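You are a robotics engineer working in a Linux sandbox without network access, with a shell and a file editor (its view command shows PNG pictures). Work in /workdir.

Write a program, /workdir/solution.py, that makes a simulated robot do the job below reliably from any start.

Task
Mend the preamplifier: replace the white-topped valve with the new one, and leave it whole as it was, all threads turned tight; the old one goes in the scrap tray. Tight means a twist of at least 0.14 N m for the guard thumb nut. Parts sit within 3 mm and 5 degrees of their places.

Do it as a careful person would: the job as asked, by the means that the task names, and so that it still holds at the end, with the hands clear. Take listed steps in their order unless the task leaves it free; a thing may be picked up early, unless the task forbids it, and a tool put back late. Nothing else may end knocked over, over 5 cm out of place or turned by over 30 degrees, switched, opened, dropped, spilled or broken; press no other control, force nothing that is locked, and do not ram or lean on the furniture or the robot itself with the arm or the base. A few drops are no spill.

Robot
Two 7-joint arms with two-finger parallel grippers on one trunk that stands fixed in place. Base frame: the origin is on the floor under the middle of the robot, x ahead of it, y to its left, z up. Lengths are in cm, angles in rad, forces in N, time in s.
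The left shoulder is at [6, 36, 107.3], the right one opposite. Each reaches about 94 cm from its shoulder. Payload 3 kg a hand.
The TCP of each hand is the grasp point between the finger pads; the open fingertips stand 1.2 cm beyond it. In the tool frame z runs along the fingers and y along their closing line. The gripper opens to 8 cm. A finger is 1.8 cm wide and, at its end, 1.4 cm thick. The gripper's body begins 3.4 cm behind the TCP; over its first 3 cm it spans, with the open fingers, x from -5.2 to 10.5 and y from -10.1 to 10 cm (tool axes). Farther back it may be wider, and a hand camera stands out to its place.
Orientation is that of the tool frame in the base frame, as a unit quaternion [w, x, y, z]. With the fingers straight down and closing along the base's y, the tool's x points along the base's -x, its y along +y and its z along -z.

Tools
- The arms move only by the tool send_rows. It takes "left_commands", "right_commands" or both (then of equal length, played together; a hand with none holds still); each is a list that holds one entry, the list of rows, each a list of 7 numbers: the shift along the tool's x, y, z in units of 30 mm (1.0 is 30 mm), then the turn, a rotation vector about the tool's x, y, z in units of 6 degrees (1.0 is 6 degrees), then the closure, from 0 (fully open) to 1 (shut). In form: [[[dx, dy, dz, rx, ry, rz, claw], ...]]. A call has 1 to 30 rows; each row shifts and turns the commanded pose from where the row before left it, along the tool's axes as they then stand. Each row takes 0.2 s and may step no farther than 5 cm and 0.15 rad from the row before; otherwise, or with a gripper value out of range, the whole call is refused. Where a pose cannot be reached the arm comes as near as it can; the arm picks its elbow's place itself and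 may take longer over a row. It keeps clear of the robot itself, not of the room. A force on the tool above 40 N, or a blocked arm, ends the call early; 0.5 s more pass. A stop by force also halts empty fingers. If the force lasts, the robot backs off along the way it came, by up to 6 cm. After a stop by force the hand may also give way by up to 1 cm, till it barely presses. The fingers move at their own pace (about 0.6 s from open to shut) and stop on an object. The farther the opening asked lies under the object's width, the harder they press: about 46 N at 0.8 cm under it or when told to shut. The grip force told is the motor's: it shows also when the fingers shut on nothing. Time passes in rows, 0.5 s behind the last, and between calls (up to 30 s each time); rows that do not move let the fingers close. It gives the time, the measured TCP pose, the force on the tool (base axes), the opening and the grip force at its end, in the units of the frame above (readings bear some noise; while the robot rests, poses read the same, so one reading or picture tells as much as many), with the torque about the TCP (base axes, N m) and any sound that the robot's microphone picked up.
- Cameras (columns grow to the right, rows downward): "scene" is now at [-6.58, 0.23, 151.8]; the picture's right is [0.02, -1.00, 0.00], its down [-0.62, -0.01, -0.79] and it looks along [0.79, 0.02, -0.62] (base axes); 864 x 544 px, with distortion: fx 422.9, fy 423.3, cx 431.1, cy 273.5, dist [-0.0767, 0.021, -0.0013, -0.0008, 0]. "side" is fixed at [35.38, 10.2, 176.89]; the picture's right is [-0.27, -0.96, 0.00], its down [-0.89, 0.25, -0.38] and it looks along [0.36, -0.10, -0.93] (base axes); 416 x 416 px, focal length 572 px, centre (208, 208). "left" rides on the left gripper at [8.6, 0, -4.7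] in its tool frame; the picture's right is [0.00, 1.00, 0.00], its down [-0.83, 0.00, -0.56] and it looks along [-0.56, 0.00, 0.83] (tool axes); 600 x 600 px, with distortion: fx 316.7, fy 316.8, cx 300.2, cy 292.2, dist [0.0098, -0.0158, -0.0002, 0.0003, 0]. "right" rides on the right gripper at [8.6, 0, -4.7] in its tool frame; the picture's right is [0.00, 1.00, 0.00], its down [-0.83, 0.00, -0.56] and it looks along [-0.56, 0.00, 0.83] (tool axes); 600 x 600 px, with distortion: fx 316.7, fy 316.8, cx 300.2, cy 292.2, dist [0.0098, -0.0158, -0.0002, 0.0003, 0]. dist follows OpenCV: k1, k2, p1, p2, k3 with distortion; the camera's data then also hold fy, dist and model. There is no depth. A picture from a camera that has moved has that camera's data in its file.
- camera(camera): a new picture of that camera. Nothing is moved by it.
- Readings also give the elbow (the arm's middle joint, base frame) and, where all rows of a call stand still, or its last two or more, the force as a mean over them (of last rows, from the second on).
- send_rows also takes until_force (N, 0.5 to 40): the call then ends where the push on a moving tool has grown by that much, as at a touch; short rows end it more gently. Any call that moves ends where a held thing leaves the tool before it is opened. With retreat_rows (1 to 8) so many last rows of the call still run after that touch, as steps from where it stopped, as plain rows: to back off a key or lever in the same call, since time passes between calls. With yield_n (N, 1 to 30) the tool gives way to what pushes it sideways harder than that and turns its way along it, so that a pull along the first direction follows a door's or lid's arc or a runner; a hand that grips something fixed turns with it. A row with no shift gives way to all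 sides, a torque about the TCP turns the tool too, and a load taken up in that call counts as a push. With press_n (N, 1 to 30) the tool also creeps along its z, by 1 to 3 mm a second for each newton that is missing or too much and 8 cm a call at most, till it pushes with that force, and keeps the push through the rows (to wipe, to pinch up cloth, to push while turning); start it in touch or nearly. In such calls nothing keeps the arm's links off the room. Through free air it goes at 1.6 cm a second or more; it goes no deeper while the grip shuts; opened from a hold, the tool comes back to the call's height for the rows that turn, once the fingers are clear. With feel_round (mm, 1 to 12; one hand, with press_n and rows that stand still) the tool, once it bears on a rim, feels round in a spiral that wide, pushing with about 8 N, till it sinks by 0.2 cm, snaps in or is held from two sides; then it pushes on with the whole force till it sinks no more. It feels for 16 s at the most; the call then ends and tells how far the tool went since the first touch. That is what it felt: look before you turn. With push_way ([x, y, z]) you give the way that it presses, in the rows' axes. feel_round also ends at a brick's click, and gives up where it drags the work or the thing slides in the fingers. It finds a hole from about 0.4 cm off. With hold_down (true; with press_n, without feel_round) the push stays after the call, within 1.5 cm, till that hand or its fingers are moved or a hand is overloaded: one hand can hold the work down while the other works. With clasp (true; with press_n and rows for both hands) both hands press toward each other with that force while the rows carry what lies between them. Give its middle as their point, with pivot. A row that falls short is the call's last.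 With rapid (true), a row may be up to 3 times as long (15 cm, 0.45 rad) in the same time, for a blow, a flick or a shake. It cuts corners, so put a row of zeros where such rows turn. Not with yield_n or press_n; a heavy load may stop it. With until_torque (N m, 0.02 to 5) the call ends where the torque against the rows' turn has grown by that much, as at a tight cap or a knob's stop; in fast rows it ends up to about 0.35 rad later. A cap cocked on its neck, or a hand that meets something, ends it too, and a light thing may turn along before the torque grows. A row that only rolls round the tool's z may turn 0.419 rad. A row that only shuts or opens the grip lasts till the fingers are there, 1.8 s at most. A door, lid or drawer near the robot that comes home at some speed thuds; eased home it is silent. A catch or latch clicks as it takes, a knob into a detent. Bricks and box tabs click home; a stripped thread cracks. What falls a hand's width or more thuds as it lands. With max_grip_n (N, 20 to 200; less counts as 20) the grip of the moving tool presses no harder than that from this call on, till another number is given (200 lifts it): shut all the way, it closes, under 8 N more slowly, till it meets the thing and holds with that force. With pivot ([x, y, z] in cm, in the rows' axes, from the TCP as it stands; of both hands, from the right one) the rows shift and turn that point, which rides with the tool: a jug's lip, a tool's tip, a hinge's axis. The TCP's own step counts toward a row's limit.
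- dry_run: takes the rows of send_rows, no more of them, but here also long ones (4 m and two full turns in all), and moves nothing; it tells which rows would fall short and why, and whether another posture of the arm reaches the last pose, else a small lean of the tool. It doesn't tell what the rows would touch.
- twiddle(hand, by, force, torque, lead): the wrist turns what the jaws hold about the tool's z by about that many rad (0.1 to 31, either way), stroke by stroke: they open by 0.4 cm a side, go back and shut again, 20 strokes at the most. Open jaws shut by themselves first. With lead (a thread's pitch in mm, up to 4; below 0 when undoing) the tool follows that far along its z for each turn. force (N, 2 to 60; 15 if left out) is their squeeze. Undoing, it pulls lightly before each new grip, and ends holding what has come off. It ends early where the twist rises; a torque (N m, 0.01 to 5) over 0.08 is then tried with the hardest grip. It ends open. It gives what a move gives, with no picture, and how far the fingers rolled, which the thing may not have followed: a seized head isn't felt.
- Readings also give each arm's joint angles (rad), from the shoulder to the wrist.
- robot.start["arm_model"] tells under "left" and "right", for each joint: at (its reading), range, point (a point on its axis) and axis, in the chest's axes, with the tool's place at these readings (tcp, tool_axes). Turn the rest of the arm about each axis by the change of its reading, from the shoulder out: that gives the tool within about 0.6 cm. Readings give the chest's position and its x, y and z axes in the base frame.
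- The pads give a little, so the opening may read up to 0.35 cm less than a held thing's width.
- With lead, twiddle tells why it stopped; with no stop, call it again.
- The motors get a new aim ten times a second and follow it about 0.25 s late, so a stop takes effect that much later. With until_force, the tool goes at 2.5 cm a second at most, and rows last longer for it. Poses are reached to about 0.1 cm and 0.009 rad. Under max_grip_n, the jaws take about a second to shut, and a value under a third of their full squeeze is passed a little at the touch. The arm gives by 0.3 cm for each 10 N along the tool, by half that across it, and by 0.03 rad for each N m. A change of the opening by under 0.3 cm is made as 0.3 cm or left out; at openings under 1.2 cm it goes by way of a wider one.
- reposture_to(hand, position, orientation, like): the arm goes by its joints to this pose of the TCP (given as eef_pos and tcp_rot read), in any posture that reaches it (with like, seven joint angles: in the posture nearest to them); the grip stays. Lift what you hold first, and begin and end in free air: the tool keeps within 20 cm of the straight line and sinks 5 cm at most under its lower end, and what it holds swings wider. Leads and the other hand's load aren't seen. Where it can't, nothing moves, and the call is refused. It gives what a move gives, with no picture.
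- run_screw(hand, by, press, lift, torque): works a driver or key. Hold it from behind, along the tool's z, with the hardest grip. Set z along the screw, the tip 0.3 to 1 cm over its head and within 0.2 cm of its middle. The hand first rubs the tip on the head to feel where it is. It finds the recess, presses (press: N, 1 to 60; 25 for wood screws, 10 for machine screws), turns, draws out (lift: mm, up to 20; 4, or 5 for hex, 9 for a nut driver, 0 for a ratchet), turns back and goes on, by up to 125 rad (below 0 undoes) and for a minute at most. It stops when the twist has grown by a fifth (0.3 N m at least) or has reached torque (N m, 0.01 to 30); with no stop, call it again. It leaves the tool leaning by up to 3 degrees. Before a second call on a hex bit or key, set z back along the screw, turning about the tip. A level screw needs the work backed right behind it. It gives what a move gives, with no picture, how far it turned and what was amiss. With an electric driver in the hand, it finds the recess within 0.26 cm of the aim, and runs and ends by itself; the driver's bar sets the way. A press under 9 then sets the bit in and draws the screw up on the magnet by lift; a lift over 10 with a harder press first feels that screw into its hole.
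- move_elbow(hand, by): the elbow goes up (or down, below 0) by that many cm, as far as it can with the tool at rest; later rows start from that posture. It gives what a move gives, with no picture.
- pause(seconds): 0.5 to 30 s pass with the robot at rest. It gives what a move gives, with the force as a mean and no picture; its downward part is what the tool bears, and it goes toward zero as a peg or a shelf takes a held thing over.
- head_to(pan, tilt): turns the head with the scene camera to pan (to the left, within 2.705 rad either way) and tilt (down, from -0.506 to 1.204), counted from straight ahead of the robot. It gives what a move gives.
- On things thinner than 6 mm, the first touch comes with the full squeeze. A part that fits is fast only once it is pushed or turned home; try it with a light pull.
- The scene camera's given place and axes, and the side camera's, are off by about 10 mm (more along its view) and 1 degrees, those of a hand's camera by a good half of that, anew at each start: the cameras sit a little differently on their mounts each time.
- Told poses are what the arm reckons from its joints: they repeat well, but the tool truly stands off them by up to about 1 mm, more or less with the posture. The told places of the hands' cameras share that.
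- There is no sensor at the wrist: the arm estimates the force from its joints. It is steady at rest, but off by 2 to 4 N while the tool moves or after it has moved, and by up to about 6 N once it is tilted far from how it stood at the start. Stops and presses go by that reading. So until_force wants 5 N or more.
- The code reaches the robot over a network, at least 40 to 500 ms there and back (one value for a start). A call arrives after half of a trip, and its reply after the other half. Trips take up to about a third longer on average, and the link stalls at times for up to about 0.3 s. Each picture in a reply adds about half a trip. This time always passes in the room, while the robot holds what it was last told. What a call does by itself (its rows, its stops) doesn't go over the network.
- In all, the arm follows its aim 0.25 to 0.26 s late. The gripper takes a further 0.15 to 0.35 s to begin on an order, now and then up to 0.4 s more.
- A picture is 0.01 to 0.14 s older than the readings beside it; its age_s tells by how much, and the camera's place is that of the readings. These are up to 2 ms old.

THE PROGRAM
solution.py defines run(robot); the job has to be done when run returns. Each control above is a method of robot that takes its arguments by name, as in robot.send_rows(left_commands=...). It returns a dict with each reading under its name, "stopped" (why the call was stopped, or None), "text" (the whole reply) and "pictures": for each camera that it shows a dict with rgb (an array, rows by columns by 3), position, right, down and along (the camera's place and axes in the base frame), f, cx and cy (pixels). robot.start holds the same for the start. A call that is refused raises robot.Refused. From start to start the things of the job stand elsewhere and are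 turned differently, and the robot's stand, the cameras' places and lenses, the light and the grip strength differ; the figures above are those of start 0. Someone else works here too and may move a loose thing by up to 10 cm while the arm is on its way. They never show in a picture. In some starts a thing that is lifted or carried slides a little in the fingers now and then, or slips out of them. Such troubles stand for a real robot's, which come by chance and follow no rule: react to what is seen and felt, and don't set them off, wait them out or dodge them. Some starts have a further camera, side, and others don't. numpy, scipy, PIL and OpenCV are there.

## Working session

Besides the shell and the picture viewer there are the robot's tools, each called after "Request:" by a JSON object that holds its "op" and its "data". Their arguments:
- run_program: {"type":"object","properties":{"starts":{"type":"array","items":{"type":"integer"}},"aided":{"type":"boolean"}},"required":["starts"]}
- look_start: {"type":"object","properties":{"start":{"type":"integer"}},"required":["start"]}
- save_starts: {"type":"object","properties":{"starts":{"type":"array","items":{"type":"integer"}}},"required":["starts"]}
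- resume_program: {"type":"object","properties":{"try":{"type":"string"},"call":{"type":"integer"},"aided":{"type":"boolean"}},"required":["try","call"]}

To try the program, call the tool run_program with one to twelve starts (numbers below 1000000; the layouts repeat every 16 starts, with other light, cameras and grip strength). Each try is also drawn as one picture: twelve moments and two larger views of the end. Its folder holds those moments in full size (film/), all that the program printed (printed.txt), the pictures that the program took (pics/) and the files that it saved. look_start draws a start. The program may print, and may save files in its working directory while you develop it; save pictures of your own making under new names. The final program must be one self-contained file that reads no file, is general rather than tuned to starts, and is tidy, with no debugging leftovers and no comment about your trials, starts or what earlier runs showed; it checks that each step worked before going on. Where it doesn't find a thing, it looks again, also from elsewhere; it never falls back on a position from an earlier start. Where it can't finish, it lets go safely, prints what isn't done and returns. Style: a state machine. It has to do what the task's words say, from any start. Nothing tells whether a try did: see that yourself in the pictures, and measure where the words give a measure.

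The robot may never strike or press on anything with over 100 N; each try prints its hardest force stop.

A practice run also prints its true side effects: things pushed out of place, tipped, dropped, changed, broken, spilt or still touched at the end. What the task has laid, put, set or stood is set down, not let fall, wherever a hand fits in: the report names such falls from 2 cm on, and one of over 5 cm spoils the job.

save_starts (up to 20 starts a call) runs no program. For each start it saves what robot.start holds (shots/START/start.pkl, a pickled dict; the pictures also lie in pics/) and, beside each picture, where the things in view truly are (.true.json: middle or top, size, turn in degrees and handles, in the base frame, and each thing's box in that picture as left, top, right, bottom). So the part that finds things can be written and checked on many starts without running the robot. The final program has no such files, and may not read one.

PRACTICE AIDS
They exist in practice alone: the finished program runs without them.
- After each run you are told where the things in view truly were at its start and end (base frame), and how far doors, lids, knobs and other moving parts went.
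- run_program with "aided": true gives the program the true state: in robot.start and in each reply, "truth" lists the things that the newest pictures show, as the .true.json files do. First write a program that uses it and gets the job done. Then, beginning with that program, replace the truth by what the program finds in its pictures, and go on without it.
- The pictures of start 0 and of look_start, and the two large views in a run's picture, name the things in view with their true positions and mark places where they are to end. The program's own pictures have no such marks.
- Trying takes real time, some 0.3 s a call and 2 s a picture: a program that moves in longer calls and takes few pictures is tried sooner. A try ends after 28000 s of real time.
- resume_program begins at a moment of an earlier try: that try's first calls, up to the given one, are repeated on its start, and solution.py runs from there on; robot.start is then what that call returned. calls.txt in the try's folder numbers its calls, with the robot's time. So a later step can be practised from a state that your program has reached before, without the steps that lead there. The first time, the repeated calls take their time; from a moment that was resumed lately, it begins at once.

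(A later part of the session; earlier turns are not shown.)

```bash
cd /workdir && cat src/50_skills.py
```

```text
# ---------------------------------------------------------------- looking, taking and putting


class Grip(NamedTuple):
    """A way to hold a part: the hand's pose in the part's frame, and the width between the fingers.

    The fingers come down `slack` wider than that, and off that pose by `askew` where room is scarce.
    """
    pose: np.ndarray
    width: float
    cost: float = 0.0
    slack: float = 1.8
    askew: np.ndarray = np.eye(4)

    @property
    def opening(self):
        return self.width + self.slack

    @property
    def approach(self):
        return self.pose @ self.askew


class Socket(NamedTuple):
    """How a part goes home: the depth that it sinks, and points of it that have so much play on the way."""
    depth: float
    play: float
    keys: tuple = ((0, 0, 0),)


class Replan(Trouble):
    """Things have changed, and the step has to be thought out anew."""


def from_above(height, width, yaws=range(0, 360, 15), cost=0.0):
    return [Grip(shift(z=height) @ turn(EZ, yaw) @ DOWN, width, cost) for yaw in yaws]


def all_round(T, step=15):
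    return [T @ turn(EZ, yaw) for yaw in range(0, 360, step)]


class Worker:
    """The two arms at the bench, with what they can do to any part."""

    def __init__(self, robot, parts):
        readings = dict(robot.start)
        self.arms = [Arm(robot, name, readings) for name in ("left", "right")]
        self.room = Room(self.arms, parts)
        self.grips, self.way_out = {}, None

    def other(self, arm):
        return self.arms[1 - self.arms.index(arm)]

    def nearest_arm(self, p):
        return min(self.arms, key=lambda arm: np.linalg.norm(arm.shoulder - p))

    def riders(self, part):
        return [rider for rider in self.room.parts if rider.parent is part]

    # ------------------------------------------------------------ moving about

    def travel(self, arm, goal, alone=True):
        """Takes the hand to a pose through free air; with `alone`, the other hand makes room first."""
        if alone and apart(self.other(arm).pose, self.other(arm).home)[0] > 3:
            self.go_home(self.other(arm))
        poses = self.room.route(arm, goal)
        if poses is None and apart(arm.pose, arm.home)[0] > 3 and goal is not arm.home:
            self.go_home(arm)
            poses = self.room.route(arm, goal)
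        if poses is None:
            raise Trouble(f"the {arm.name} arm has no free way")
        arm.follow(poses)
        far, angle = apart(arm.pose, goal)
        if far > 1.0 or angle > 3:
            raise Trouble(f"the {arm.name} arm fell short by {far:.1f} cm and {angle:.0f} degrees")

    def go_home(self, arm):
        self.travel(arm, arm.home, alone=False)
        if not self.room.load(arm) and np.abs(arm.reading("joint angles") - arm.home_joints).max() > 0.5:
            x, y, z, w = Rotation.from_matrix(arm.home[:3, :3]).as_quat()
            arm.call("reposture_to", hand=arm.name, position=arm.home[:3, 3].tolist(), orientation=[w, x, y, z],
                     like=arm.home_joints.tolist())

    def back_out(self):
        """Leaves a tight place by the way the hand came in."""
        if self.way_out:
            (arm, place), self.way_out = self.way_out, None
            arm.move(pose(place, arm.pose[:3, :3]), cm=1.0)

    # ------------------------------------------------------------ looking

    def look(self, arm):
        """Takes a picture; it also shows how the hand's load sits in the fingers."""
        view = arm.picture()
        view.masks.append(self.other(arm).body)
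        self.check_hold(arm, view)
        view.masks += [part.body for part in self.room.parts if part.parent in self.arms]
        view.sort_colours(self.room.wood, self.room.bodies())
        return view

    def gaze(self, arm, target, yaw, far=24.0, tilt=0.0, roll=0.0):
        """Looks at a point with the hand at about that yaw and tilt. Gives the view, or None if no pose will do."""
        outward, poses, costs = turn(EZ, heading(target - arm.shoulder)), [], []
        for more, farther, aside in itertools.product((0, 12, 24, 36), (0, 4, 9), (0, -20, 20)):
            lean = outward @ turn(EY, -tilt - more) @ turn(EX, roll) @ inv(outward)
            poses.append(pose(target) @ lean @ turn(EZ, yaw + aside) @ DOWN @ pose(-carry(MOUNT, (0, 0, far + farther))))
            costs.append(more / 40 + farther / 15 + abs(aside) / 40)
        load = self.room.load(arm)
        rating = self.room.ease(arm, poses, arm.gap, 0, [self.other(arm)]) - costs
        clear = self.room.clearance(arm, np.array(poses), arm.gap, load and (load.kind.shapes, load.local), [self.other(arm)])
        rating[clear.min(0) < 1.5] = -np.inf
        if rating.max() == -np.inf:
            return None
        self.travel(arm, poses[rating.argmax()])
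        return self.look(arm)

    def measure(self, views, part, spread=0.4, riders=(), rise=0.0):
        """Fits a standing part to the views. Gives its pose and how much of its outline the views bear out.

        `rise` allows for the camera's height being off, which would throw a close view out sideways.
        """
        group = [part, *riders]
        move, support = fit(views, [member.body for member in group], pose(part.middle),
                            (spread, spread, rise, 0, 0, 0 if part.kind.round else 8 * spread), self.room.bodies(group))
        return raised(move @ part.pose, -move[2, 3]), support

    def confirm(self, views, part, wanted=False):
        """Whether a part is still where it was; None if the views can't tell."""
        riders = self.riders(part)
        alike = resemblance(views, part.kind, part.pose, self.room.bodies([part, *riders]), [rider.body for rider in riders])
        if alike is None and not wanted:
            return None
        T, support = self.measure(views, part, riders=riders)
        if support * max(0.8 if alike is None else alike, 0.25) ** 0.5 > 0.28:
            part.pose = T
            return True
        return None if not wanted and alike > 0.35 else False

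    def seek(self, views, part, radius=None, least=0.45):
        """Searches the views for a part, within `radius` of where it was or all over the bench."""
        places, riders = self.room.places(0.5), self.riders(part)
        if part.dropped:
            places = np.vstack([places, self.room.ledges([part])])
        if radius:
            places = places[np.linalg.norm((places - part.middle)[:, :2], axis=1) < radius]
        T, rating = search(views, part.kind, places, self.room.bodies([part, *riders]),
                           [(rider.kind.shapes, rider.local) for rider in riders])
        part.lost = rating < least
        if not part.lost:
            part.pose = T @ part.kind.nearest_likeness(T, part.local)
        return not part.lost

    def review(self, arm, wanted=None, view=None):
        """Brings all that a picture shows close by up to date."""
        view, moved = view or self.look(arm), []
        for part in self.room.parts:
            near = part.parent is None and part.known and np.linalg.norm(part.middle - view.eye[:3, 3]) < 35
            if near or part is wanted:
                before = part.middle
                if self.confirm([view], part, part is wanted) is False:
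                    self.seek([view], part, 14)
                if part.lost or np.linalg.norm(part.middle - before) > 1.0:
                    moved.append(part.name)
        if moved:
            raise Replan(f"not where it was: the {', the '.join(moved)}")
        return view

    def take_stock(self, centre, views=()):
        """Looks the bench over till every loose part is accounted for, or all the ways to look are used up."""
        loose, views = [part for part in self.room.parts if part.parent is None], list(views)
        for yaw, least in ((0, 0.45), (50, 0.42), (-50, 0.36)):
            for dy in (22, -22) if yaw or not views else ():
                lost = [part.middle for part in loose if part.lost and part.placed]
                target = centre + (0, dy, 0) if not (yaw and lost) else lost[0] * (1, 1, 0) + (0, dy / 4, self.room.height)
                arm = self.nearest_arm(target + (0, dy / 2, 0))
                views.append(self.gaze(arm, target, yaw * arm.side, 32, 10))
            views = [view for view in views if view]
            for part in loose:
                if views and not part.lost and self.confirm(views, part) is False:
                    part.lost = True
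            for part in loose:
                if views and part.lost and not (part.placed and self.seek(views, part, 18, least)):
                    self.seek(views, part, None, least)
            if not any(part.lost for part in loose):
                break

    def look_below(self, part, seats):
        """Looks closely where a part fell: it may have gone into one of the seats (a part, and a pose on that)."""
        spot, arm = part.middle, self.nearest_arm(part.middle)
        seats = [(base, local) for base, local in seats if np.linalg.norm((carry(base.pose, local[:3, 3]) - spot)[:2]) < 3]
        target = carry(seats[0][0].pose @ seats[0][1], part.kind.middle) if seats else spot
        views = list(filter(None, [self.gaze(arm, target, yaw * arm.side, 21) for yaw in (0, -70)]))
        for base, local in seats if views else ():
            T = base.pose @ local
            move, support = fit(views, [(part.kind.shapes, T)], T, (0.1, 0.1, 0.2, 0, 0, 0), self.room.bodies())
            if support > 0.42 and np.linalg.norm(move[:3, 3]) < 0.45:
                part.attach(base, T @ part.kind.nearest_likeness(T, part.pose))
                break
        return views

    def need(self, *parts):
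        missing = [part.base.name for part in parts if not part.known]
        if missing:
            raise Trouble(f"not to be found: the {', the '.join(missing)}")

    def drop(self, part):
        """Notes that a part has fallen, to somewhere below where it was."""
        T = part.kind.rests[0]
        part.attach(None, pose((part.middle - carry(T, part.kind.middle)) * (1, 1, 0) + self.room.height * EZ) @ T)
        part.lost = part.dropped = True

    def check_hold(self, arm, view=None):
        """Makes sure that the hand still has its load and, with a view, measures how that sits in the fingers."""
        part = self.room.load(arm)
        if part is None:
            return
        if arm.gap < self.grips[part].width - 0.7:
            self.drop(part)
            raise Replan(f"the {part.name} slipped out of the fingers")
        if view is not None:
            move, support = fit([view], [part.body], arm.pose, (0.25, 0, 0.25, 0, 3, 0), self.room.bodies())
            self.hold_fit(arm, part, move, support)

    def hold_fit(self, arm, part, move, support):
        pass

    # ------------------------------------------------------------ taking

    def rate(self, arm, part, poses, grips, lift, joint_room=0.45):
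        """How easily the arm gets at the part with each grip (rows), were it at each of the poses (columns)."""
        rating = np.full((len(grips), len(poses)), -np.inf)
        for opening in {grip.opening for grip in grips}:
            rows = [k for k, grip in enumerate(grips) if grip.opening == opening]
            hands = np.concatenate([np.array(poses) @ grips[k].approach for k in rows])
            rating[rows] = self.room.ease(arm, hands, opening, lift, [part, self.other(arm)], joint_room).reshape(len(rows), -1)
        return rating

    def choose(self, part, grips, goals=(), arms=None, lifts=(4, 4), joint_room=0.45):
        """The best arm and grip to take a part with, such that it can be put at one of the goals; or None."""
        self.need(part)
        best = -np.inf, None
        for arm in arms or self.arms:
            taking = self.rate(arm, part, [part.pose], grips, lifts[0], joint_room)[:, 0]
            usable = [grip for grip, rating in zip(grips, taking) if rating > -np.inf]
            taking = taking[taking > -np.inf]
            putting = self.rate(arm, part, goals, usable, lifts[1]).max(1) if len(goals) else taking
            for grip, a, b in zip(usable, taking, putting):
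                effort = grip.cost + 0.002 * sum(apart(arm.pose, part.pose @ grip.pose)) + 0.1 * self.arms.index(arm)
                best = max(best, (min(a, b) + 0.3 * max(a, b) - effort, (arm, grip)), key=lambda option: option[0])
        return best[1]

    def reach_for(self, arm, part, grip, lift=4):
        """Brings the open fingers round a part."""
        arm.jaws(grip.opening)
        self.travel(arm, raised(part.pose @ grip.approach, lift))
        view = self.review(arm, part.base)
        if part.parent:
            T, support = self.measure([view], part, 0.15)
            if support > 0.25:
                part.pose = T
        arm.settle(raised(part.pose @ grip.approach, lift))
        self.way_out = arm, arm.pose[:3, 3]
        arm.creep(part.pose @ grip.approach)
        views = [self.look(arm)] + ([view] if grip.slack > 1 else [])
        T, support = self.measure(views, part, 0.12 if grip.slack > 1 else 0.3, rise=0.1)
        if support < 0.2:
            raise Trouble(f"the {part.name} is not between the fingers")
        part.pose = T
        if grip.slack > 1:
            arm.settle(part.pose @ grip.pose)

    def close_on(self, arm, part, grip):
        """Shuts the fingers, which square the part up between them."""
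        arm.jaws(0)
        if abs(arm.gap - grip.width) > 0.45:
            gap = arm.gap
            arm.jaws(grip.opening)
            raise Trouble(f"the fingers shut to {gap:.1f} cm, which is not the {part.name}")
        off = inv(arm.pose) @ part.pose @ grip.pose
        part.attach(arm, arm.pose @ twist(np.r_[off[:3, 3] * (1, 0, 1), rotvec(off) * EY]) @ inv(grip.pose))
        self.grips[part] = grip

    def lift(self, arm, height):
        """Draws the load straight up, gently at first."""
        start, self.way_out = arm.pose, (arm, arm.pose[:3, 3] + height * EZ)
        arm.move(raised(start, min(height, 2.4)), cm=0.3)
        self.way_out = None
        if height > 2.4:
            arm.move(raised(start, height), cm=1.0)
        self.look(arm)

    def take(self, part, grips, goals=(), arms=None, lifts=(4, 4)):
        """Gets a part into a hand, unless it is there. Gives the arm, or None if no grip will do."""
        if part.parent in self.arms:
            return part.parent
        choice = self.choose(part, grips, goals, arms, lifts)
        if choice is None:
            return None
        arm, grip = choice
        self.reach_for(arm, part, grip, min(lifts[0], 5))
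        self.close_on(arm, part, grip)
        self.lift(arm, lifts[0])
        return arm

    # ------------------------------------------------------------ putting

    def best_goal(self, part, goals, lift, costs=0.0, joint_room=0.45):
        arm, hands = part.parent, np.array(goals) @ inv(part.local)
        turning = np.array([apart(arm.pose, hand)[1] for hand in hands])
        rating = self.room.ease(arm, hands, self.grips[part].opening, lift, [self.other(arm)], joint_room) - costs - 0.002 * turning
        return goals[rating.argmax()] if rating.max() > -np.inf else None

    def let_go(self, part, parent, T, lift):
        arm = part.parent
        arm.jaws(self.grips[part].opening)
        part.attach(parent, T)
        self.way_out = arm, arm.pose[:3, 3] + lift * EZ
        self.back_out()

    def park(self, part, keep_from=(), merit=None):
        """Sets a held part down on a free place of the bench.

        `keep_from` lists points with the room that they need, and `merit` rates poses for what is to come.
        """
        arm = part.parent
        rest = min(part.kind.rests, key=lambda rest: abs(rest[2, 2] - part.pose[2, 2]))
        facing = heading((part.pose @ inv(rest))[:3, 0])
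        places = self.room.places(2.0, 2.5)
        places = places[np.linalg.norm(places - arm.shoulder, axis=1) < 88]
        goals = np.concatenate([pose(places) @ turn(EZ, facing + yaw) @ rest for yaw in range(-135, 181, 45)])
        free = gaps([(part.kind.shapes, np.eye(4))], goals, self.room.obstacles(arm, self.arms))[0]
        corners = goals[:, None, :3, :3] @ skin(part.kind.shapes, 20)[..., None]
        inset = self.room.inset(corners[..., 0] + goals[:, None, :3, 3]).min(1)
        costs = (0.015 * np.linalg.norm(goals[:, :3, 3] - part.middle, axis=1) - np.minimum(free, 4) / 2 - np.minimum(inset, 4.5) / 3
                 + sum(np.maximum(0, room - np.linalg.norm((goals[:, :3, 3] - p)[:, :2], axis=1)) / 3 for p, room in keep_from))
        order = [k for k in np.argsort(costs) if free[k] > 1.0 and inset[k] > 0.8]
        for first in range(0, len(order), 300):
            some = order[first:first + 300]
            goal = self.best_goal(part, goals[some], 4, costs[some] - (merit(goals[some]) if merit else 0))
            if goal is not None:
                break
        else:
            raise Trouble(f"there is no room to set the {part.name} down")
        self.travel(arm, raised(goal @ inv(part.local), 4))
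        view = self.review(arm)
        under = np.vstack([part.kind.border(goal), carry(goal, part.kind.skin) * (1, 1, 0) + self.room.height * EZ])
        under = under[view.shows(under, self.room.bodies())]
        if len(under) > 10 and view.read(view.tints["wood"], under).mean() < 0.8:
            raise Trouble(f"the place for the {part.name} is not free")
        self.way_out = arm, arm.pose[:3, 3]
        arm.creep(raised(goal @ inv(part.local), 0.7))
        self.set_down(part, goal)
        self.let_go(part, None, pose((part.pose[:3, 3] - goal[:3, 3]) * (1, 1, 0)) @ goal, 4)

    def set_down(self, part, goal):
        arm = part.parent
        for _ in range(3):
            touched = arm.feel(raised(goal @ inv(part.local), -0.6), 0.15)
            self.check_hold(arm)
            if not touched or part.pose[2, 3] - goal[2, 3] < 0.3:
                return
        raise Trouble(f"the {part.name} does not come down to its place")

    def feel_in(self, part, base, local, socket):
        """Lowers a held part into its place on `base`; where it lands on the rim, it tries again close by."""
        self.need(base)
        arm = part.parent
        above = raised(base.pose @ local @ inv(part.local), socket.depth + 2.0)
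        self.travel(arm, pose(above[:3, 2] * (-6, -6, 0)) @ above)
        view = self.review(arm, base)
        T, support = self.measure([view], base, 0.1)
        if support > 0.3:
            base.pose = T
        goal, keys = base.pose @ local, np.array(socket.keys, float)
        arm.settle(raised(goal @ inv(part.local), socket.depth + 2.0), 0.5)
        self.way_out = arm, arm.pose[:3, 3]
        spread = np.array([0.12, 0.12, 0, 0, 0, 0.04 / max(np.abs(keys).max(), 1.0) * (len(keys) > 1)])
        guesses = goal @ twist(np.vstack([np.zeros(6), np.random.default_rng(0).normal(0, 1.7, (1500, 6)) * spread]))
        spots = (guesses[:, None, :2, :3] @ keys[..., None])[..., 0] + guesses[:, None, :2, 3]
        belief = 1 / (1 + ((spots - spots[0]) ** 2).sum(2).mean(1) / 0.2 ** 2)
        fits = np.linalg.norm(spots[:, None] - spots, axis=3).max(2) < socket.play
        guess, height = goal, socket.depth + 0.4
        for _ in range(40):
            arm.settle(raised(guess @ inv(part.local), height), 0.06)
            arm.feel(raised(arm.pose, -height - 0.5))
            self.check_hold(arm)
            height = part.pose[2, 3] - goal[2, 3]
            self.probe(part, goal, height)
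            if height < 0.3:
                return goal
            belief[np.linalg.norm(spots - carry(part.pose, keys)[:, :2], axis=2).max(1) < socket.play] *= 0.15
            arm.move(raised(arm.pose, 0.35))
            guess, height = guesses[(fits @ belief).argmax()], height + 0.35
        raise Trouble(f"the {part.name} does not go into its place")

    def snap_home(self, part, forces):
        """Pushes a held part straight down till its push fit takes."""
        arm = part.parent
        for force in forces:
            arm.play([arm.pose] * 8, press_n=force)
            if "snap" in arm.readings["text"]:
                return
        raise Trouble(f"the {part.name} does not snap home")

    def drag(self, part, spot):
        """Presses on a spot of a hemmed-in part with shut fingers and draws it to where there is more room."""
        arm = self.nearest_arm(spot)
        things, moves = self.room.obstacles(arm, [part, *self.arms]), pose(circle((0, 0, 0), 3.5, 1.0)[0])
        free = [gaps([(part.kind.shapes, np.eye(4))], pose(u * moves[:, :3, 3]) @ part.pose, things)[0] for u in (0, 0.4, 0.7, 1)]
        inset = self.room.inset(carry(part.pose, part.kind.skin) + moves[:, None, :3, 3]).min(1)
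        gain = KDTree(things).query(spot + moves[:, :3, 3])[0] + np.minimum(inset, 3) / 3
        leans = [np.eye(4)] + [turn(EZ, way) @ turn(EY, 18) @ turn(EZ, -way) for way in range(0, 360, 45)]
        hands = np.array([pose(spot) @ lean @ turn(EZ, yaw) @ DOWN @ shift(z=-1.2) for lean in leans for yaw in range(0, 360, 30)])
        ease = lambda poses: self.room.ease(arm, poses, 0.0, 3, [part, self.other(arm)]) - 10 * (1 + poses[:, 2, 2])
        usable = (np.min(free, 0) > np.minimum(free[0], 0.4) - 0.15) & (inset > 1)
        for move in moves[usable][np.argsort(-gain[usable])]:
            rating = np.minimum(ease(hands), ease(move @ hands))
            if rating.max() > -np.inf:
                break
        else:
            raise Trouble(f"the {part.name} can't be reached")
        hand = inv(part.pose) @ hands[rating.argmax()]
        arm.jaws(0)
        self.travel(arm, raised(part.pose @ hand, 3))
        self.review(arm, part)
        arm.settle(raised(part.pose @ hand, 3))
        self.way_out = arm, arm.pose[:3, 3]
        arm.creep(raised(part.pose @ hand, 0.8))
        arm.feel(raised(part.pose @ hand, -0.5))
        arm.play(path(arm.pose, move @ arm.pose, cm=0.25)[0], press_n=7, push_way=(-arm.pose[2, :3]).tolist())
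        part.pose, self.way_out = move @ part.pose, (arm, arm.pose[:3, 3] + 4 * EZ)
        self.back_out()
        arm.jaws(5)
        self.seek([self.look(arm)], part, 8)

    def probe(self, part, goal, height):
        pass
```

```bash
cd /workdir && cat src/60_job.py
```

```text
# ---------------------------------------------------------------- the job


def crosswise(z, pitch, roll=0.0, yaw=0.0, aside=0.0, short=0.2, flip=0, cost=0.0, slack=0.8):
    """A grip from above across a lying valve, z along it.

    The hand leans to the pins by `pitch`; unless it is flipped round, its camera is on the dome's side.
    """
    T = frame((0, 0, z), EZ, -EY, EX) @ turn(EX, roll) @ turn(EY, pitch) @ turn(EZ, flip) @ shift(z=-short)
    return Grip(T, 3.0 if z < 4.3 else 2.75, cost, slack, turn(EZ, yaw) @ shift(y=aside))


NUT_GRIPS = from_above(1.6, 2.05)
PLATE_GRIPS = from_above(1.35, 4.36, (90, 270))
SHIELD_GRIPS = from_above(8.0, 3.85) + from_above(6.5, 3.85, cost=0.1)
VALVE_GRIPS = from_above(6.1, 2.75, range(0, 360, 10))
VALVE_BY_TOP = from_above(6.1, 2.75, [180])[0]
VALVE_BY_BASE = Grip(frame((-0.5, 0, 2.4), -EZ, EY, EX), 3.08, 1.0)
VALVE_CROSSWISE = [crosswise(z, pitch, flip=flip, cost=cost + 0.1 * abs(z - 5.9) + 0.3 * (slack < 1), slack=slack)
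                   for z in (5.3, 5.9, 6.7) for slack in (1.8, 0.8)
                   for pitch, flip, cost in ((-12, 0, 0.0), (0, 0, 0.1), (-46, 180, 0.4))]

ON_STUD = Socket(0.6, 0.08)
OVER_STUDS = Socket(2.1, 0.08, ((0, -STUD_Y, 0), (0, STUD_Y, 0)))
OVER_VALVE = Socket(8.4, 0.1)
INTO_SOCKET = Socket(1.4, 0.09, ((-0.4, 0, 0), (0.4, 0, 0)))
INTO_HOLDER = Socket(1.4, 0.11)
THREAD, PITCH_MM, TIGHT = 0.5, 0.8, 0.22


class State(Enum):
    SURVEY = "find the parts"
    STAND_VALVE = "stand the new valve in the holder"
    UNDO_NUTS = "undo the thumb nuts"
    LIFT_PLATE = "take off the guard plate"
    LIFT_SHIELD = "take off the shield"
    SCRAP_VALVE = "put the old valve in the scrap tray"
    FIT_VALVE = "fit the new valve"
    FIT_SHIELD = "put the shield back"
    FIT_PLATE = "put the guard plate back"
    TIGHTEN_NUTS = "tighten the thumb nuts"
    INSPECT = "check the work"
    DONE = "done"


class Job(Worker):
    """The state machine. Each state's method does what is still missing of its step and names the next state."""

    def __init__(self, robot):
        self.amp, self.tray, self.holder = Part("preamplifier", AMP), Part("scrap tray", TRAY), Part("holder", HOLDER)
        self.new, self.old = Part("new valve", VALVE), Part("old valve", VALVE, self.amp, shift(z=4.6))
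        self.shield = Part("shield", SHIELD, self.amp, shift(z=CHASSIS_TOP))
        self.plate = Part("guard plate", PLATE, self.amp, shift(z=13.42))
        self.nuts = [Part(f"{name} nut", NUT, self.amp, shift(0, y, 14.4)) for name, y in (("left", STUD_Y), ("right", -STUD_Y))]
        self.fast, self.refused = set(), robot.Refused
        super().__init__(robot, [self.amp, self.tray, self.holder, self.new, self.old, self.shield, self.plate, *self.nuts])

    def run(self, state=State.SURVEY):
        visits, trouble = Counter(), None
        while state is not State.DONE:
            visits[state] += 1
            if visits[state] > 12:
                break
            try:
                if trouble:
                    self.recover(state, trouble)
                state, trouble = getattr(self, state.name.lower())(), None
            except (Trouble, self.refused) as error:
                print(f"Trying to {state.value}: {error}")
                trouble = error
        self.finish(state)

    def seats(self, part):
        """Where a part may come to sit when it falls straight down."""
        if part in self.nuts:
            return [(self.amp, raised(part.seat, THREAD))] if self.plate.parent is self.amp else []
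        if part.kind is VALVE:
            taken = [valve.parent for valve in (self.old, self.new)]
            return [seat for seat in ((self.amp, self.old.seat), (self.holder, IN_HOLDER)) if seat[0] not in taken]
        return [(self.amp, part.seat)]

    def recover(self, state, trouble):
        """Gets the hands free and finds out where things are now."""
        for arm in self.arms:
            with suppress(Replan):
                self.check_hold(arm)
            if not self.room.load(arm) and arm.claw == 1:
                arm.jaws(max(arm.gap + 1.8, 3.9))
        self.back_out()
        views = [view for part in self.room.parts if part.lost and part.dropped for view in self.look_below(part, self.seats(part))]
        self.holder.kind = FULL_HOLDER if self.riders(self.holder) else HOLDER
        if state is not State.SURVEY and (not isinstance(trouble, Replan) or any(part.lost for part in self.room.parts)):
            self.take_stock(self.amp.pose[:3, 3], views)

    def finish(self, state):
        """Sets down whatever is held, clears the hands and tells what is left to do."""
        for arm in self.arms:
            for step in (self.put_away, self.put_away, self.lower_load, self.go_home):
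                with suppress(Trouble, self.refused):
                    self.back_out()
                    step(arm)
        left = [step.value for step in itertools.dropwhile(lambda step: step is not state, State)][:-1]
        print("Not done: " + "; ".join(left) if left else "The preamplifier is mended.")

    def put_away(self, arm):
        part = self.room.load(arm)
        if part and part.kind is VALVE and part.pose[2, 2] > 0.5 and self.seats(part):
            base, local = self.seats(part)[-1]
            self.let_go(part, base, self.feel_in(part, base, local @ turn(EZ, heading((inv(base.pose) @ part.pose)[:3, 0])), INTO_HOLDER), 5)
        elif part:
            self.set_aside(part)

    def lower_load(self, arm):
        part = self.room.load(arm)
        if part and self.room.inset(part.middle) > 2 and arm.feel(raised(arm.pose, self.room.height - arm.pose[2, 3]), 0.4):
            self.let_go(part, None, None, 6)

    # ------------------------------------------------------------ finding the parts

    def pair(self, arm, T):
        views = []
        for y in (-2.5, 2.5):
            self.travel(arm, T @ shift(y=y))
            views.append(arm.picture())
        return views

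    def find_amp(self):
        """Finds the bench and the preamplifier on it, roughly. Gives the arm that saw it and its pictures."""
        for arm, y in zip(self.arms * 2, (18, -12, 42, -40)):
            pair = self.pair(arm, pose((50, y, 120)) @ turn(EY, -15) @ DOWN)
            with suppress(Trouble):
                self.room.chart([pair], pair)
                if self.seek(pair, self.amp):
                    return arm, pair
        raise Trouble("the preamplifier is not in sight")

    def calibrate(self, views, spread):
        """Learns from views all round the preamplifier how their camera sits on the hand, and where that truly is."""
        camera = views[0].camera
        for _ in range(3):
            bodies = [part.body for part in (self.amp, *self.riders(self.amp))]
            move, support = fit(views, bodies, self.amp.pose, (0.6, 0.6, spread, 0, 0, 1.5), camera=camera)
            self.amp.pose = move @ self.amp.pose
            if support > 0.48:
                return
            camera.fix = np.eye(4)
        raise Trouble("the views of the preamplifier do not agree")

    def survey(self):
        for part in self.room.parts:
            part.lost = part.parent is None
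        first, pair = self.find_amp()
        pairs, rounds, heights = [pair], [], []
        for arm in (first, self.other(first)):
            pairs.append(self.pair(arm, pose(self.amp.pose[:3, 3] + (-9, 27 * arm.side, 29)) @ turn(EY, -10) @ DOWN))
            views = [view for pair in pairs for view in pair if view.camera is arm.camera]
            for yaw, tilt, roll, far in ((0, 25, 0, 23), (70, 0, 0, 18), (0, 0, -20, 23), (-70, 0, 0, 18), (-130, 0, 0, 23)):
                views.append(self.gaze(arm, carry(self.amp.pose, (1, 0, 9)), yaw * arm.side, far, tilt, roll * arm.side))
            rounds.append([view for view in views if view])
            self.calibrate(rounds[-1], 0.6)
            heights.append(self.amp.pose[2, 3])
        self.amp.local[2, 3] = np.mean(heights)
        for views in rounds[::-1]:
            self.calibrate(views, 0)
        views = rounds[0] + rounds[1]
        self.room.chart(pairs, views, np.mean(heights))
        self.take_stock(self.amp.pose[:3, 3], [pair[0] for pair in pairs[1:]] + views[5:9:2])
        self.need(*self.room.parts)
        self.room.chart(pairs, views, np.mean(heights))
        return State.STAND_VALVE

    # ------------------------------------------------------------ the valves

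    def set_aside(self, part):
        self.park(part, [(self.tray.middle, 15), (self.holder.middle, 9)])

    def hand_over(self, valve, grip):
        """Passes a valve from one hand to the other: one holds its top and the other its base."""
        giver, taker = valve.parent, self.other(valve.parent)
        upper = taker if grip is VALVE_BY_TOP else giver
        valve.pose = giver.pose @ inv(self.grips[valve].pose) if grip is VALVE_BY_TOP else valve.pose
        if grip is VALVE_BY_BASE:
            valve.local = valve.local @ turn(EZ, heading(inv(valve.local)[:3, 0]))
        places = lattice(np.arange(-16, 5, 4), np.arange(-28, 13, 4), (12, 18, 24)) + self.amp.pose[:3, 3]
        meetings = np.concatenate([pose(places) @ turn(EY, -lean) @ turn(EX, -tilt * upper.side) @ turn(EZ, 90 * upper.side)
                                   for lean in (0, 25) for tilt in (35, 50)])
        inset = self.room.inset(meetings[:, :3, 3])
        rating = np.clip(inset, -2, 3) / 4 - (meetings[:, 2, 3] - self.room.height) / 25
        rating[gaps([(VALVE.shapes, np.eye(4))], meetings, self.room.obstacles(giver, self.arms))[0] < 3] = -np.inf
        for arm, T, gap in ((giver, inv(valve.local) @ shift(z=-6), grip.opening), (giver, inv(valve.local), giver.gap),
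                            (taker, grip.pose @ shift(z=-7), grip.opening), (taker, grip.pose, grip.opening)):
            usable = rating > -np.inf
            if usable.any():
                rating[usable] += self.room.ease(arm, meetings[usable] @ T, gap, 0, [valve, *self.arms]) / 2
        if rating.max() == -np.inf:
            raise Trouble("the hands can't meet")
        self.travel(giver, meetings[rating.argmax()] @ inv(valve.local))
        taker.jaws(grip.opening)
        self.travel(taker, valve.pose @ grip.pose @ shift(z=-7), alone=False)
        self.look(giver)
        taker.settle(valve.pose @ grip.pose @ shift(z=-7))
        self.way_out = taker, taker.pose[:3, 3]
        taker.creep(valve.pose @ grip.pose)
        opening = self.grips[valve].opening
        self.close_on(taker, valve, grip)
        giver.jaws(opening)
        self.way_out = giver, carry(giver.pose, (0, 0, -6))
        self.back_out()
        self.look(taker)

    def into_holder(self, goals):
        self.holder.kind = HOLDER
        goal = self.best_goal(self.new, goals, 4)
        if goal is None:
            self.set_aside(self.new)
            raise Replan("the holder can't be reached with that grip")
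        goal = self.feel_in(self.new, self.holder, inv(self.holder.pose) @ goal, INTO_HOLDER)
        self.let_go(self.new, self.holder, goal, 5)
        self.holder.kind = FULL_HOLDER

    def any_grips(self, arm, valve):
        """Searches for the crosswise grips that keep farthest from what lies round a valve."""
        dice, grips = np.random.default_rng(0), []
        low, high = np.array([(1.6, -45, -20, -7, -0.4, 0.1), (6.9, 55, 20, 7, 0.4, 0.85)])
        for flip in (0, 180):
            tried = dice.uniform(low, high, (700, 6))
            for scatter in (0.1, 0.04, 0.02, 0.0):
                costs = np.abs(tried - (4.5, 0, 0, 0, 0, 0.2)) @ (0.02, 0.003, 0.01, 0.03, 0.6, 0.6)
                found = [crosswise(*row, flip, cost) for row, cost in zip(tried, costs)]
                hands = valve.pose @ np.array([grip.approach for grip in found])
                hand, fingers = np.minimum(*[self.room.clearance(arm, raised(hands, up), 3.7, spare=[valve, *self.arms]) for up in (0, 3)])
                merit = np.minimum(np.minimum(hand - 0.4, fingers), 0.4) + 0.05 * np.minimum(hand, 2.5) - 0.1 * costs
                best = np.argsort(-merit + (arm.reach(hands, 3)[0] < 0.15))[:15]
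                tried = np.clip(np.repeat(tried[best], 15, 0) + dice.normal(0, scatter, (225, 6)) * (high - low), low, high)
            grips += [found[k] for k in best]
        return grips

    def lay_handier(self, valve, ways):
        """Picks up an awkwardly lying valve anyhow and lays it down to suit one of the ways (an arm and its grips)."""
        arms = sorted(self.arms, key=lambda arm: np.linalg.norm(arm.shoulder - valve.middle))
        self.need(valve)
        if not any(self.take(valve, self.any_grips(arm, valve), arms=[arm], lifts=(3, 0)) for arm in arms):
            return self.drag(valve, carry(valve.pose, (0, 0, 2.4)) + 1.53 * EZ)
        self.park(valve, [(self.holder.middle, 9)], lambda goals: -np.abs(goals[:, 1, 2]) / 2 + np.max(
            [self.rate(arm, valve, goals, [grip], 4)[0] - grip.cost for arm, grips in ways for grip in grips], 0))

    def stand_valve(self):
        valve, seats = self.new, all_round(self.holder.pose @ IN_HOLDER)
        if valve.parent in (self.holder, self.amp):
            return State.UNDO_NUTS
        self.need(valve, self.holder)
        placer = self.nearest_arm(self.holder.middle)
        fitting = self.rate(placer, valve, seats, VALVE_CROSSWISE, 4).max(1) > -np.inf
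        ways = [(placer, list(itertools.compress(VALVE_CROSSWISE, fitting))), (self.other(placer), [VALVE_BY_BASE])]
        if valve.parent and not any(self.grips[valve] is grip for grip in (*VALVE_CROSSWISE, VALVE_BY_BASE, VALVE_BY_TOP)):
            self.lay_handier(valve, ways)
        if not any(self.take(valve, grips, seats if arm is placer else (), [arm]) for arm, grips in ways):
            self.lay_handier(valve, ways)
            return State.STAND_VALVE
        if self.grips[valve] is VALVE_BY_BASE:
            self.hand_over(valve, VALVE_BY_TOP)
        self.into_holder(all_round(self.holder.pose @ IN_HOLDER))
        return State.UNDO_NUTS

    def scrap_valve(self):
        valve, taker = self.old, self.nearest_arm(self.tray.middle)
        if valve.parent is self.tray or valve.lost:
            if self.tray_is_filled():
                valve.attach(self.tray)
                self.room.parts[:] = [part for part in self.room.parts if part is not valve]
                return State.FIT_VALVE
            self.drop(valve)
            self.room.parts[:] = dict.fromkeys([*self.room.parts, valve])
            raise Trouble("the old valve is not in the tray")
        self.need(self.tray)
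        if not (self.take(valve, VALVE_GRIPS, arms=[self.other(taker)], lifts=(5, 0)) if valve.parent
                else self.take(valve, [VALVE_BY_BASE])):
            raise Trouble("no grip suits the old valve")
        if self.grips[valve] is not VALVE_BY_BASE:
            self.hand_over(valve, VALVE_BY_BASE)
        arm, goals, costs = valve.parent, [], []
        for yaw, z, roll, dip in itertools.product((0, 180), (3.0, 3.3, 3.6), (0, -12, 12), (12, 4)):
            goals.append(self.tray.pose @ shift(z=z) @ turn(EZ, yaw) @ turn(EY, 90 + dip) @ turn(EZ, roll) @ shift(z=-4.1))
            costs.append(2 * z - dip / 30)
        goal = self.best_goal(valve, goals, 4, np.array(costs))
        if goal is None:
            raise Trouble("the tray can't be reached")
        local = inv(self.tray.pose) @ goal
        self.travel(arm, raised(goal @ inv(valve.local), 5))
        self.review(arm, self.tray)
        arm.settle(raised(self.tray.pose @ local @ inv(valve.local), 5))
        self.way_out = arm, arm.pose[:3, 3]
        arm.creep(self.tray.pose @ local @ inv(valve.local))
        self.let_go(valve, self.tray, None, 8)
        self.room.parts.remove(valve)
        return State.SCRAP_VALVE

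    def tray_is_filled(self):
        """Whether something covers a good part of the tray's red floor."""
        arm = self.nearest_arm(self.tray.middle)
        for yaw in (0, 50 * arm.side):
            view = self.gaze(arm, self.tray.middle, yaw, 20)
            if view:
                self.review(arm, self.tray, view)
                floor = carry(self.tray.pose, lattice(np.linspace(-5, 5, 21), np.linspace(-2.5, 2.5, 11), [2.0]))
                if view.read(view.tints["red"], floor[view.shows(floor)]).mean() < 0.87:
                    return True
        return False

    def find_stripe(self, arm):
        """Looks round the valve in the holder till two views agree on its stripe, and turns its model's -x side to that."""
        valve, yaws, sightings = self.new, [yaw * arm.side for yaw in (0, 75, -75, -135, 130, 35, -40)], []
        for _ in range(12):
            view = yaws and self.gaze(arm, carry(valve.pose, (0, 0, 3)), yaws.pop(0), 17)
            if not view:
                continue
            T, support = self.measure([self.review(arm, self.holder, view)], valve, 0.1)
            if support > 0.25:
                valve.pose = T
            angle, square = stripe(view, valve.pose, self.room.bodies([valve]))
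            if angle is None:
                continue
            angle, yaw = angle + heading(valve.pose[:3, 0]) - 180, heading(-arm.pose[:3, 0])
            agreeing = [(a, s) for a, s, y in sightings if abs(wrap(a - angle)) < 14 and abs(wrap(y - yaw)) > 12]
            if agreeing:
                weights = np.array([(s - 0.4) ** 3 for _, s in [(angle, square), *agreeing]])
                angle += weights @ [0, *(wrap(a - angle) for a, _ in agreeing)] / weights.sum()
                valve.pose = valve.pose @ turn(EZ, angle - heading(valve.pose[:3, 0]))
                return True
            sightings.append((angle, square, yaw))
            yaws[:0] = [angle] if abs(wrap(angle - yaw)) > 20 else [yaw - 22 * np.sign(wrap(yaw - angle) or 1)]
        return False

    def fit_valve(self):
        valve, seat = self.new, self.old.seat
        if valve in self.fast:
            return State.FIT_SHIELD
        if valve.parent is self.amp and not self.take(valve, VALVE_GRIPS):
            raise Trouble("the loose valve can't be reached")
        if valve.parent in self.arms:
            self.into_holder(all_round(self.holder.pose @ IN_HOLDER))
        if valve.parent is not self.holder:
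            return State.STAND_VALVE
        found = self.find_stripe(self.nearest_arm(valve.middle))
        if not (found and self.take(valve, VALVE_GRIPS, [self.amp.pose @ seat])):
            goals = [valve.pose @ turn(EZ, yaw) for yaw in (-135, -90, 90, 135, 180)]
            if not self.take(valve, VALVE_GRIPS, goals):
                raise Trouble("no grip suits the valve in the holder")
            self.into_holder(goals)
            return State.FIT_VALVE
        self.holder.kind = HOLDER
        goal = self.feel_in(valve, self.amp, seat, INTO_SOCKET)
        self.snap_home(valve, (27, 30))
        self.fast.add(valve)
        self.let_go(valve, self.amp, goal, 5)
        return State.FIT_SHIELD

    # ------------------------------------------------------------ the guard

    def is_aside(self, part):
        return part.parent is None and part.known and part.pose[2, 3] < self.room.height + 0.3

    def reach_for_nut(self, nut):
        choice = self.choose(nut, NUT_GRIPS, joint_room=1.5)
        if choice is None:
            raise Trouble(f"the {nut.name} can't be reached")
        self.reach_for(choice[0], nut, choice[1])
        return choice

    def undo_nuts(self):
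        for nut in self.nuts:
            if nut.parent is self.amp:
                arm, grip = self.reach_for_nut(nut)
                if not any("come off" in arm.twiddle(by=-12.5, force=20, torque=0.5, lead=-PITCH_MM)["text"] for _ in range(6)):
                    raise Trouble(f"the {nut.name} does not come off")
                nut.pose = arm.pose @ inv(grip.pose)
                self.close_on(arm, nut, grip)
                self.lift(arm, 3)
            self.take_off(nut, NUT_GRIPS, 3)
        return State.LIFT_PLATE

    def take_off(self, part, grips, lift):
        if not self.is_aside(part):
            if not self.take(part, grips, lifts=(lift, 0)):
                raise Trouble(f"the {part.name} can't be reached")
            self.set_aside(part)

    def lift_plate(self):
        self.take_off(self.plate, PLATE_GRIPS, 4)
        return State.LIFT_SHIELD

    def lift_shield(self):
        self.take_off(self.shield, SHIELD_GRIPS, 10)
        return State.SCRAP_VALVE

    def put_back(self, part, grips, seats, socket, joint_room=0.45):
        """Fetches a part and lowers it onto the first of the lists of seats that can be reached. It stays in the hand."""
        for locals_ in seats:
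            goals = [self.amp.pose @ local for local in locals_]
            if self.take(part, grips, goals, lifts=(4, socket.depth + 2)):
                goal = self.best_goal(part, goals, socket.depth + 2, 0.0, joint_room)
                if goal is not None:
                    return self.feel_in(part, self.amp, inv(self.amp.pose) @ goal, socket)
        raise Trouble(f"no grip suits the {part.name}")

    def fit_shield(self):
        shield = self.shield
        if shield not in self.fast:
            if shield.parent is self.amp:
                self.take(shield, SHIELD_GRIPS, lifts=(10, 0))
            goal = self.put_back(shield, SHIELD_GRIPS, ([shield.seat], all_round(shield.seat, 45)), OVER_VALVE)
            self.snap_home(shield, (18, 27, 30))
            self.fast.add(shield)
            self.let_go(shield, self.amp, goal, 4.5)
        return State.FIT_PLATE

    def fit_plate(self):
        plate = self.plate
        if plate.parent is not self.amp:
            goal = self.put_back(plate, PLATE_GRIPS, ([plate.seat], all_round(plate.seat, 180)), OVER_STUDS)
            self.let_go(plate, self.amp, goal, 4)
        return State.TIGHTEN_NUTS

    def proves_tight(self, arm):
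        """Turns the nut between the fingers slowly with the hardest grip; a tight one resists almost at once."""
        arm.jaws(0)
        stopped = arm.play(path(arm.pose, arm.pose @ turn(EZ, 22), degrees=0.8)[0], until_torque=TIGHT)
        arm.jaws(NUT_GRIPS[0].opening)
        return bool(stopped) and "torque" in stopped

    def tighten_nuts(self):
        for nut in self.nuts[::-1]:
            if nut in self.fast:
                continue
            if nut.parent is self.amp:
                arm = self.reach_for_nut(nut)[0]
            else:
                self.put_back(nut, NUT_GRIPS, [all_round(raised(nut.seat, THREAD), 30)], ON_STUD, 1.5)
                arm = nut.parent
            nut.attach(self.amp, self.amp.pose @ nut.seat)
            for done in range(6):
                reply = arm.twiddle(by=12.5 if done < 3 else 6, force=35, torque=TIGHT, lead=PITCH_MM)
                if (reply["stopped"] or done > 2) and self.proves_tight(arm):
                    break
            else:
                raise Trouble(f"the {nut.name} does not come tight")
            self.fast.add(nut)
            self.back_out()
        return State.INSPECT

    def inspect(self):
        """Looks at the finished guard from two sides: each of its parts has to sit as low as it did."""
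        arm = self.nearest_arm(self.amp.middle)
        views = list(filter(None, [self.gaze(arm, carry(self.amp.pose, (0, 0, 13)), yaw, 17, 20) for yaw in (-25, 25)]))
        for view in views[-1:]:
            self.review(arm, self.amp, view)
        for part in (self.plate, *self.nuts) if views else ():
            move, support = fit(views, [part.body], part.pose, (0.1, 0.1, 0.3, 0, 0, 0), self.room.bodies([part]))
            self.seen(part, move, support)
            if support < 0.3 or move[2, 3] > 0.35:
                self.fast.discard(part)
                print(f"The {part.name} does not look seated.")
                return State.TIGHTEN_NUTS
        return State.DONE

    def seen(self, part, move, support):
        pass


def run(robot):
    Job(robot).run()
```

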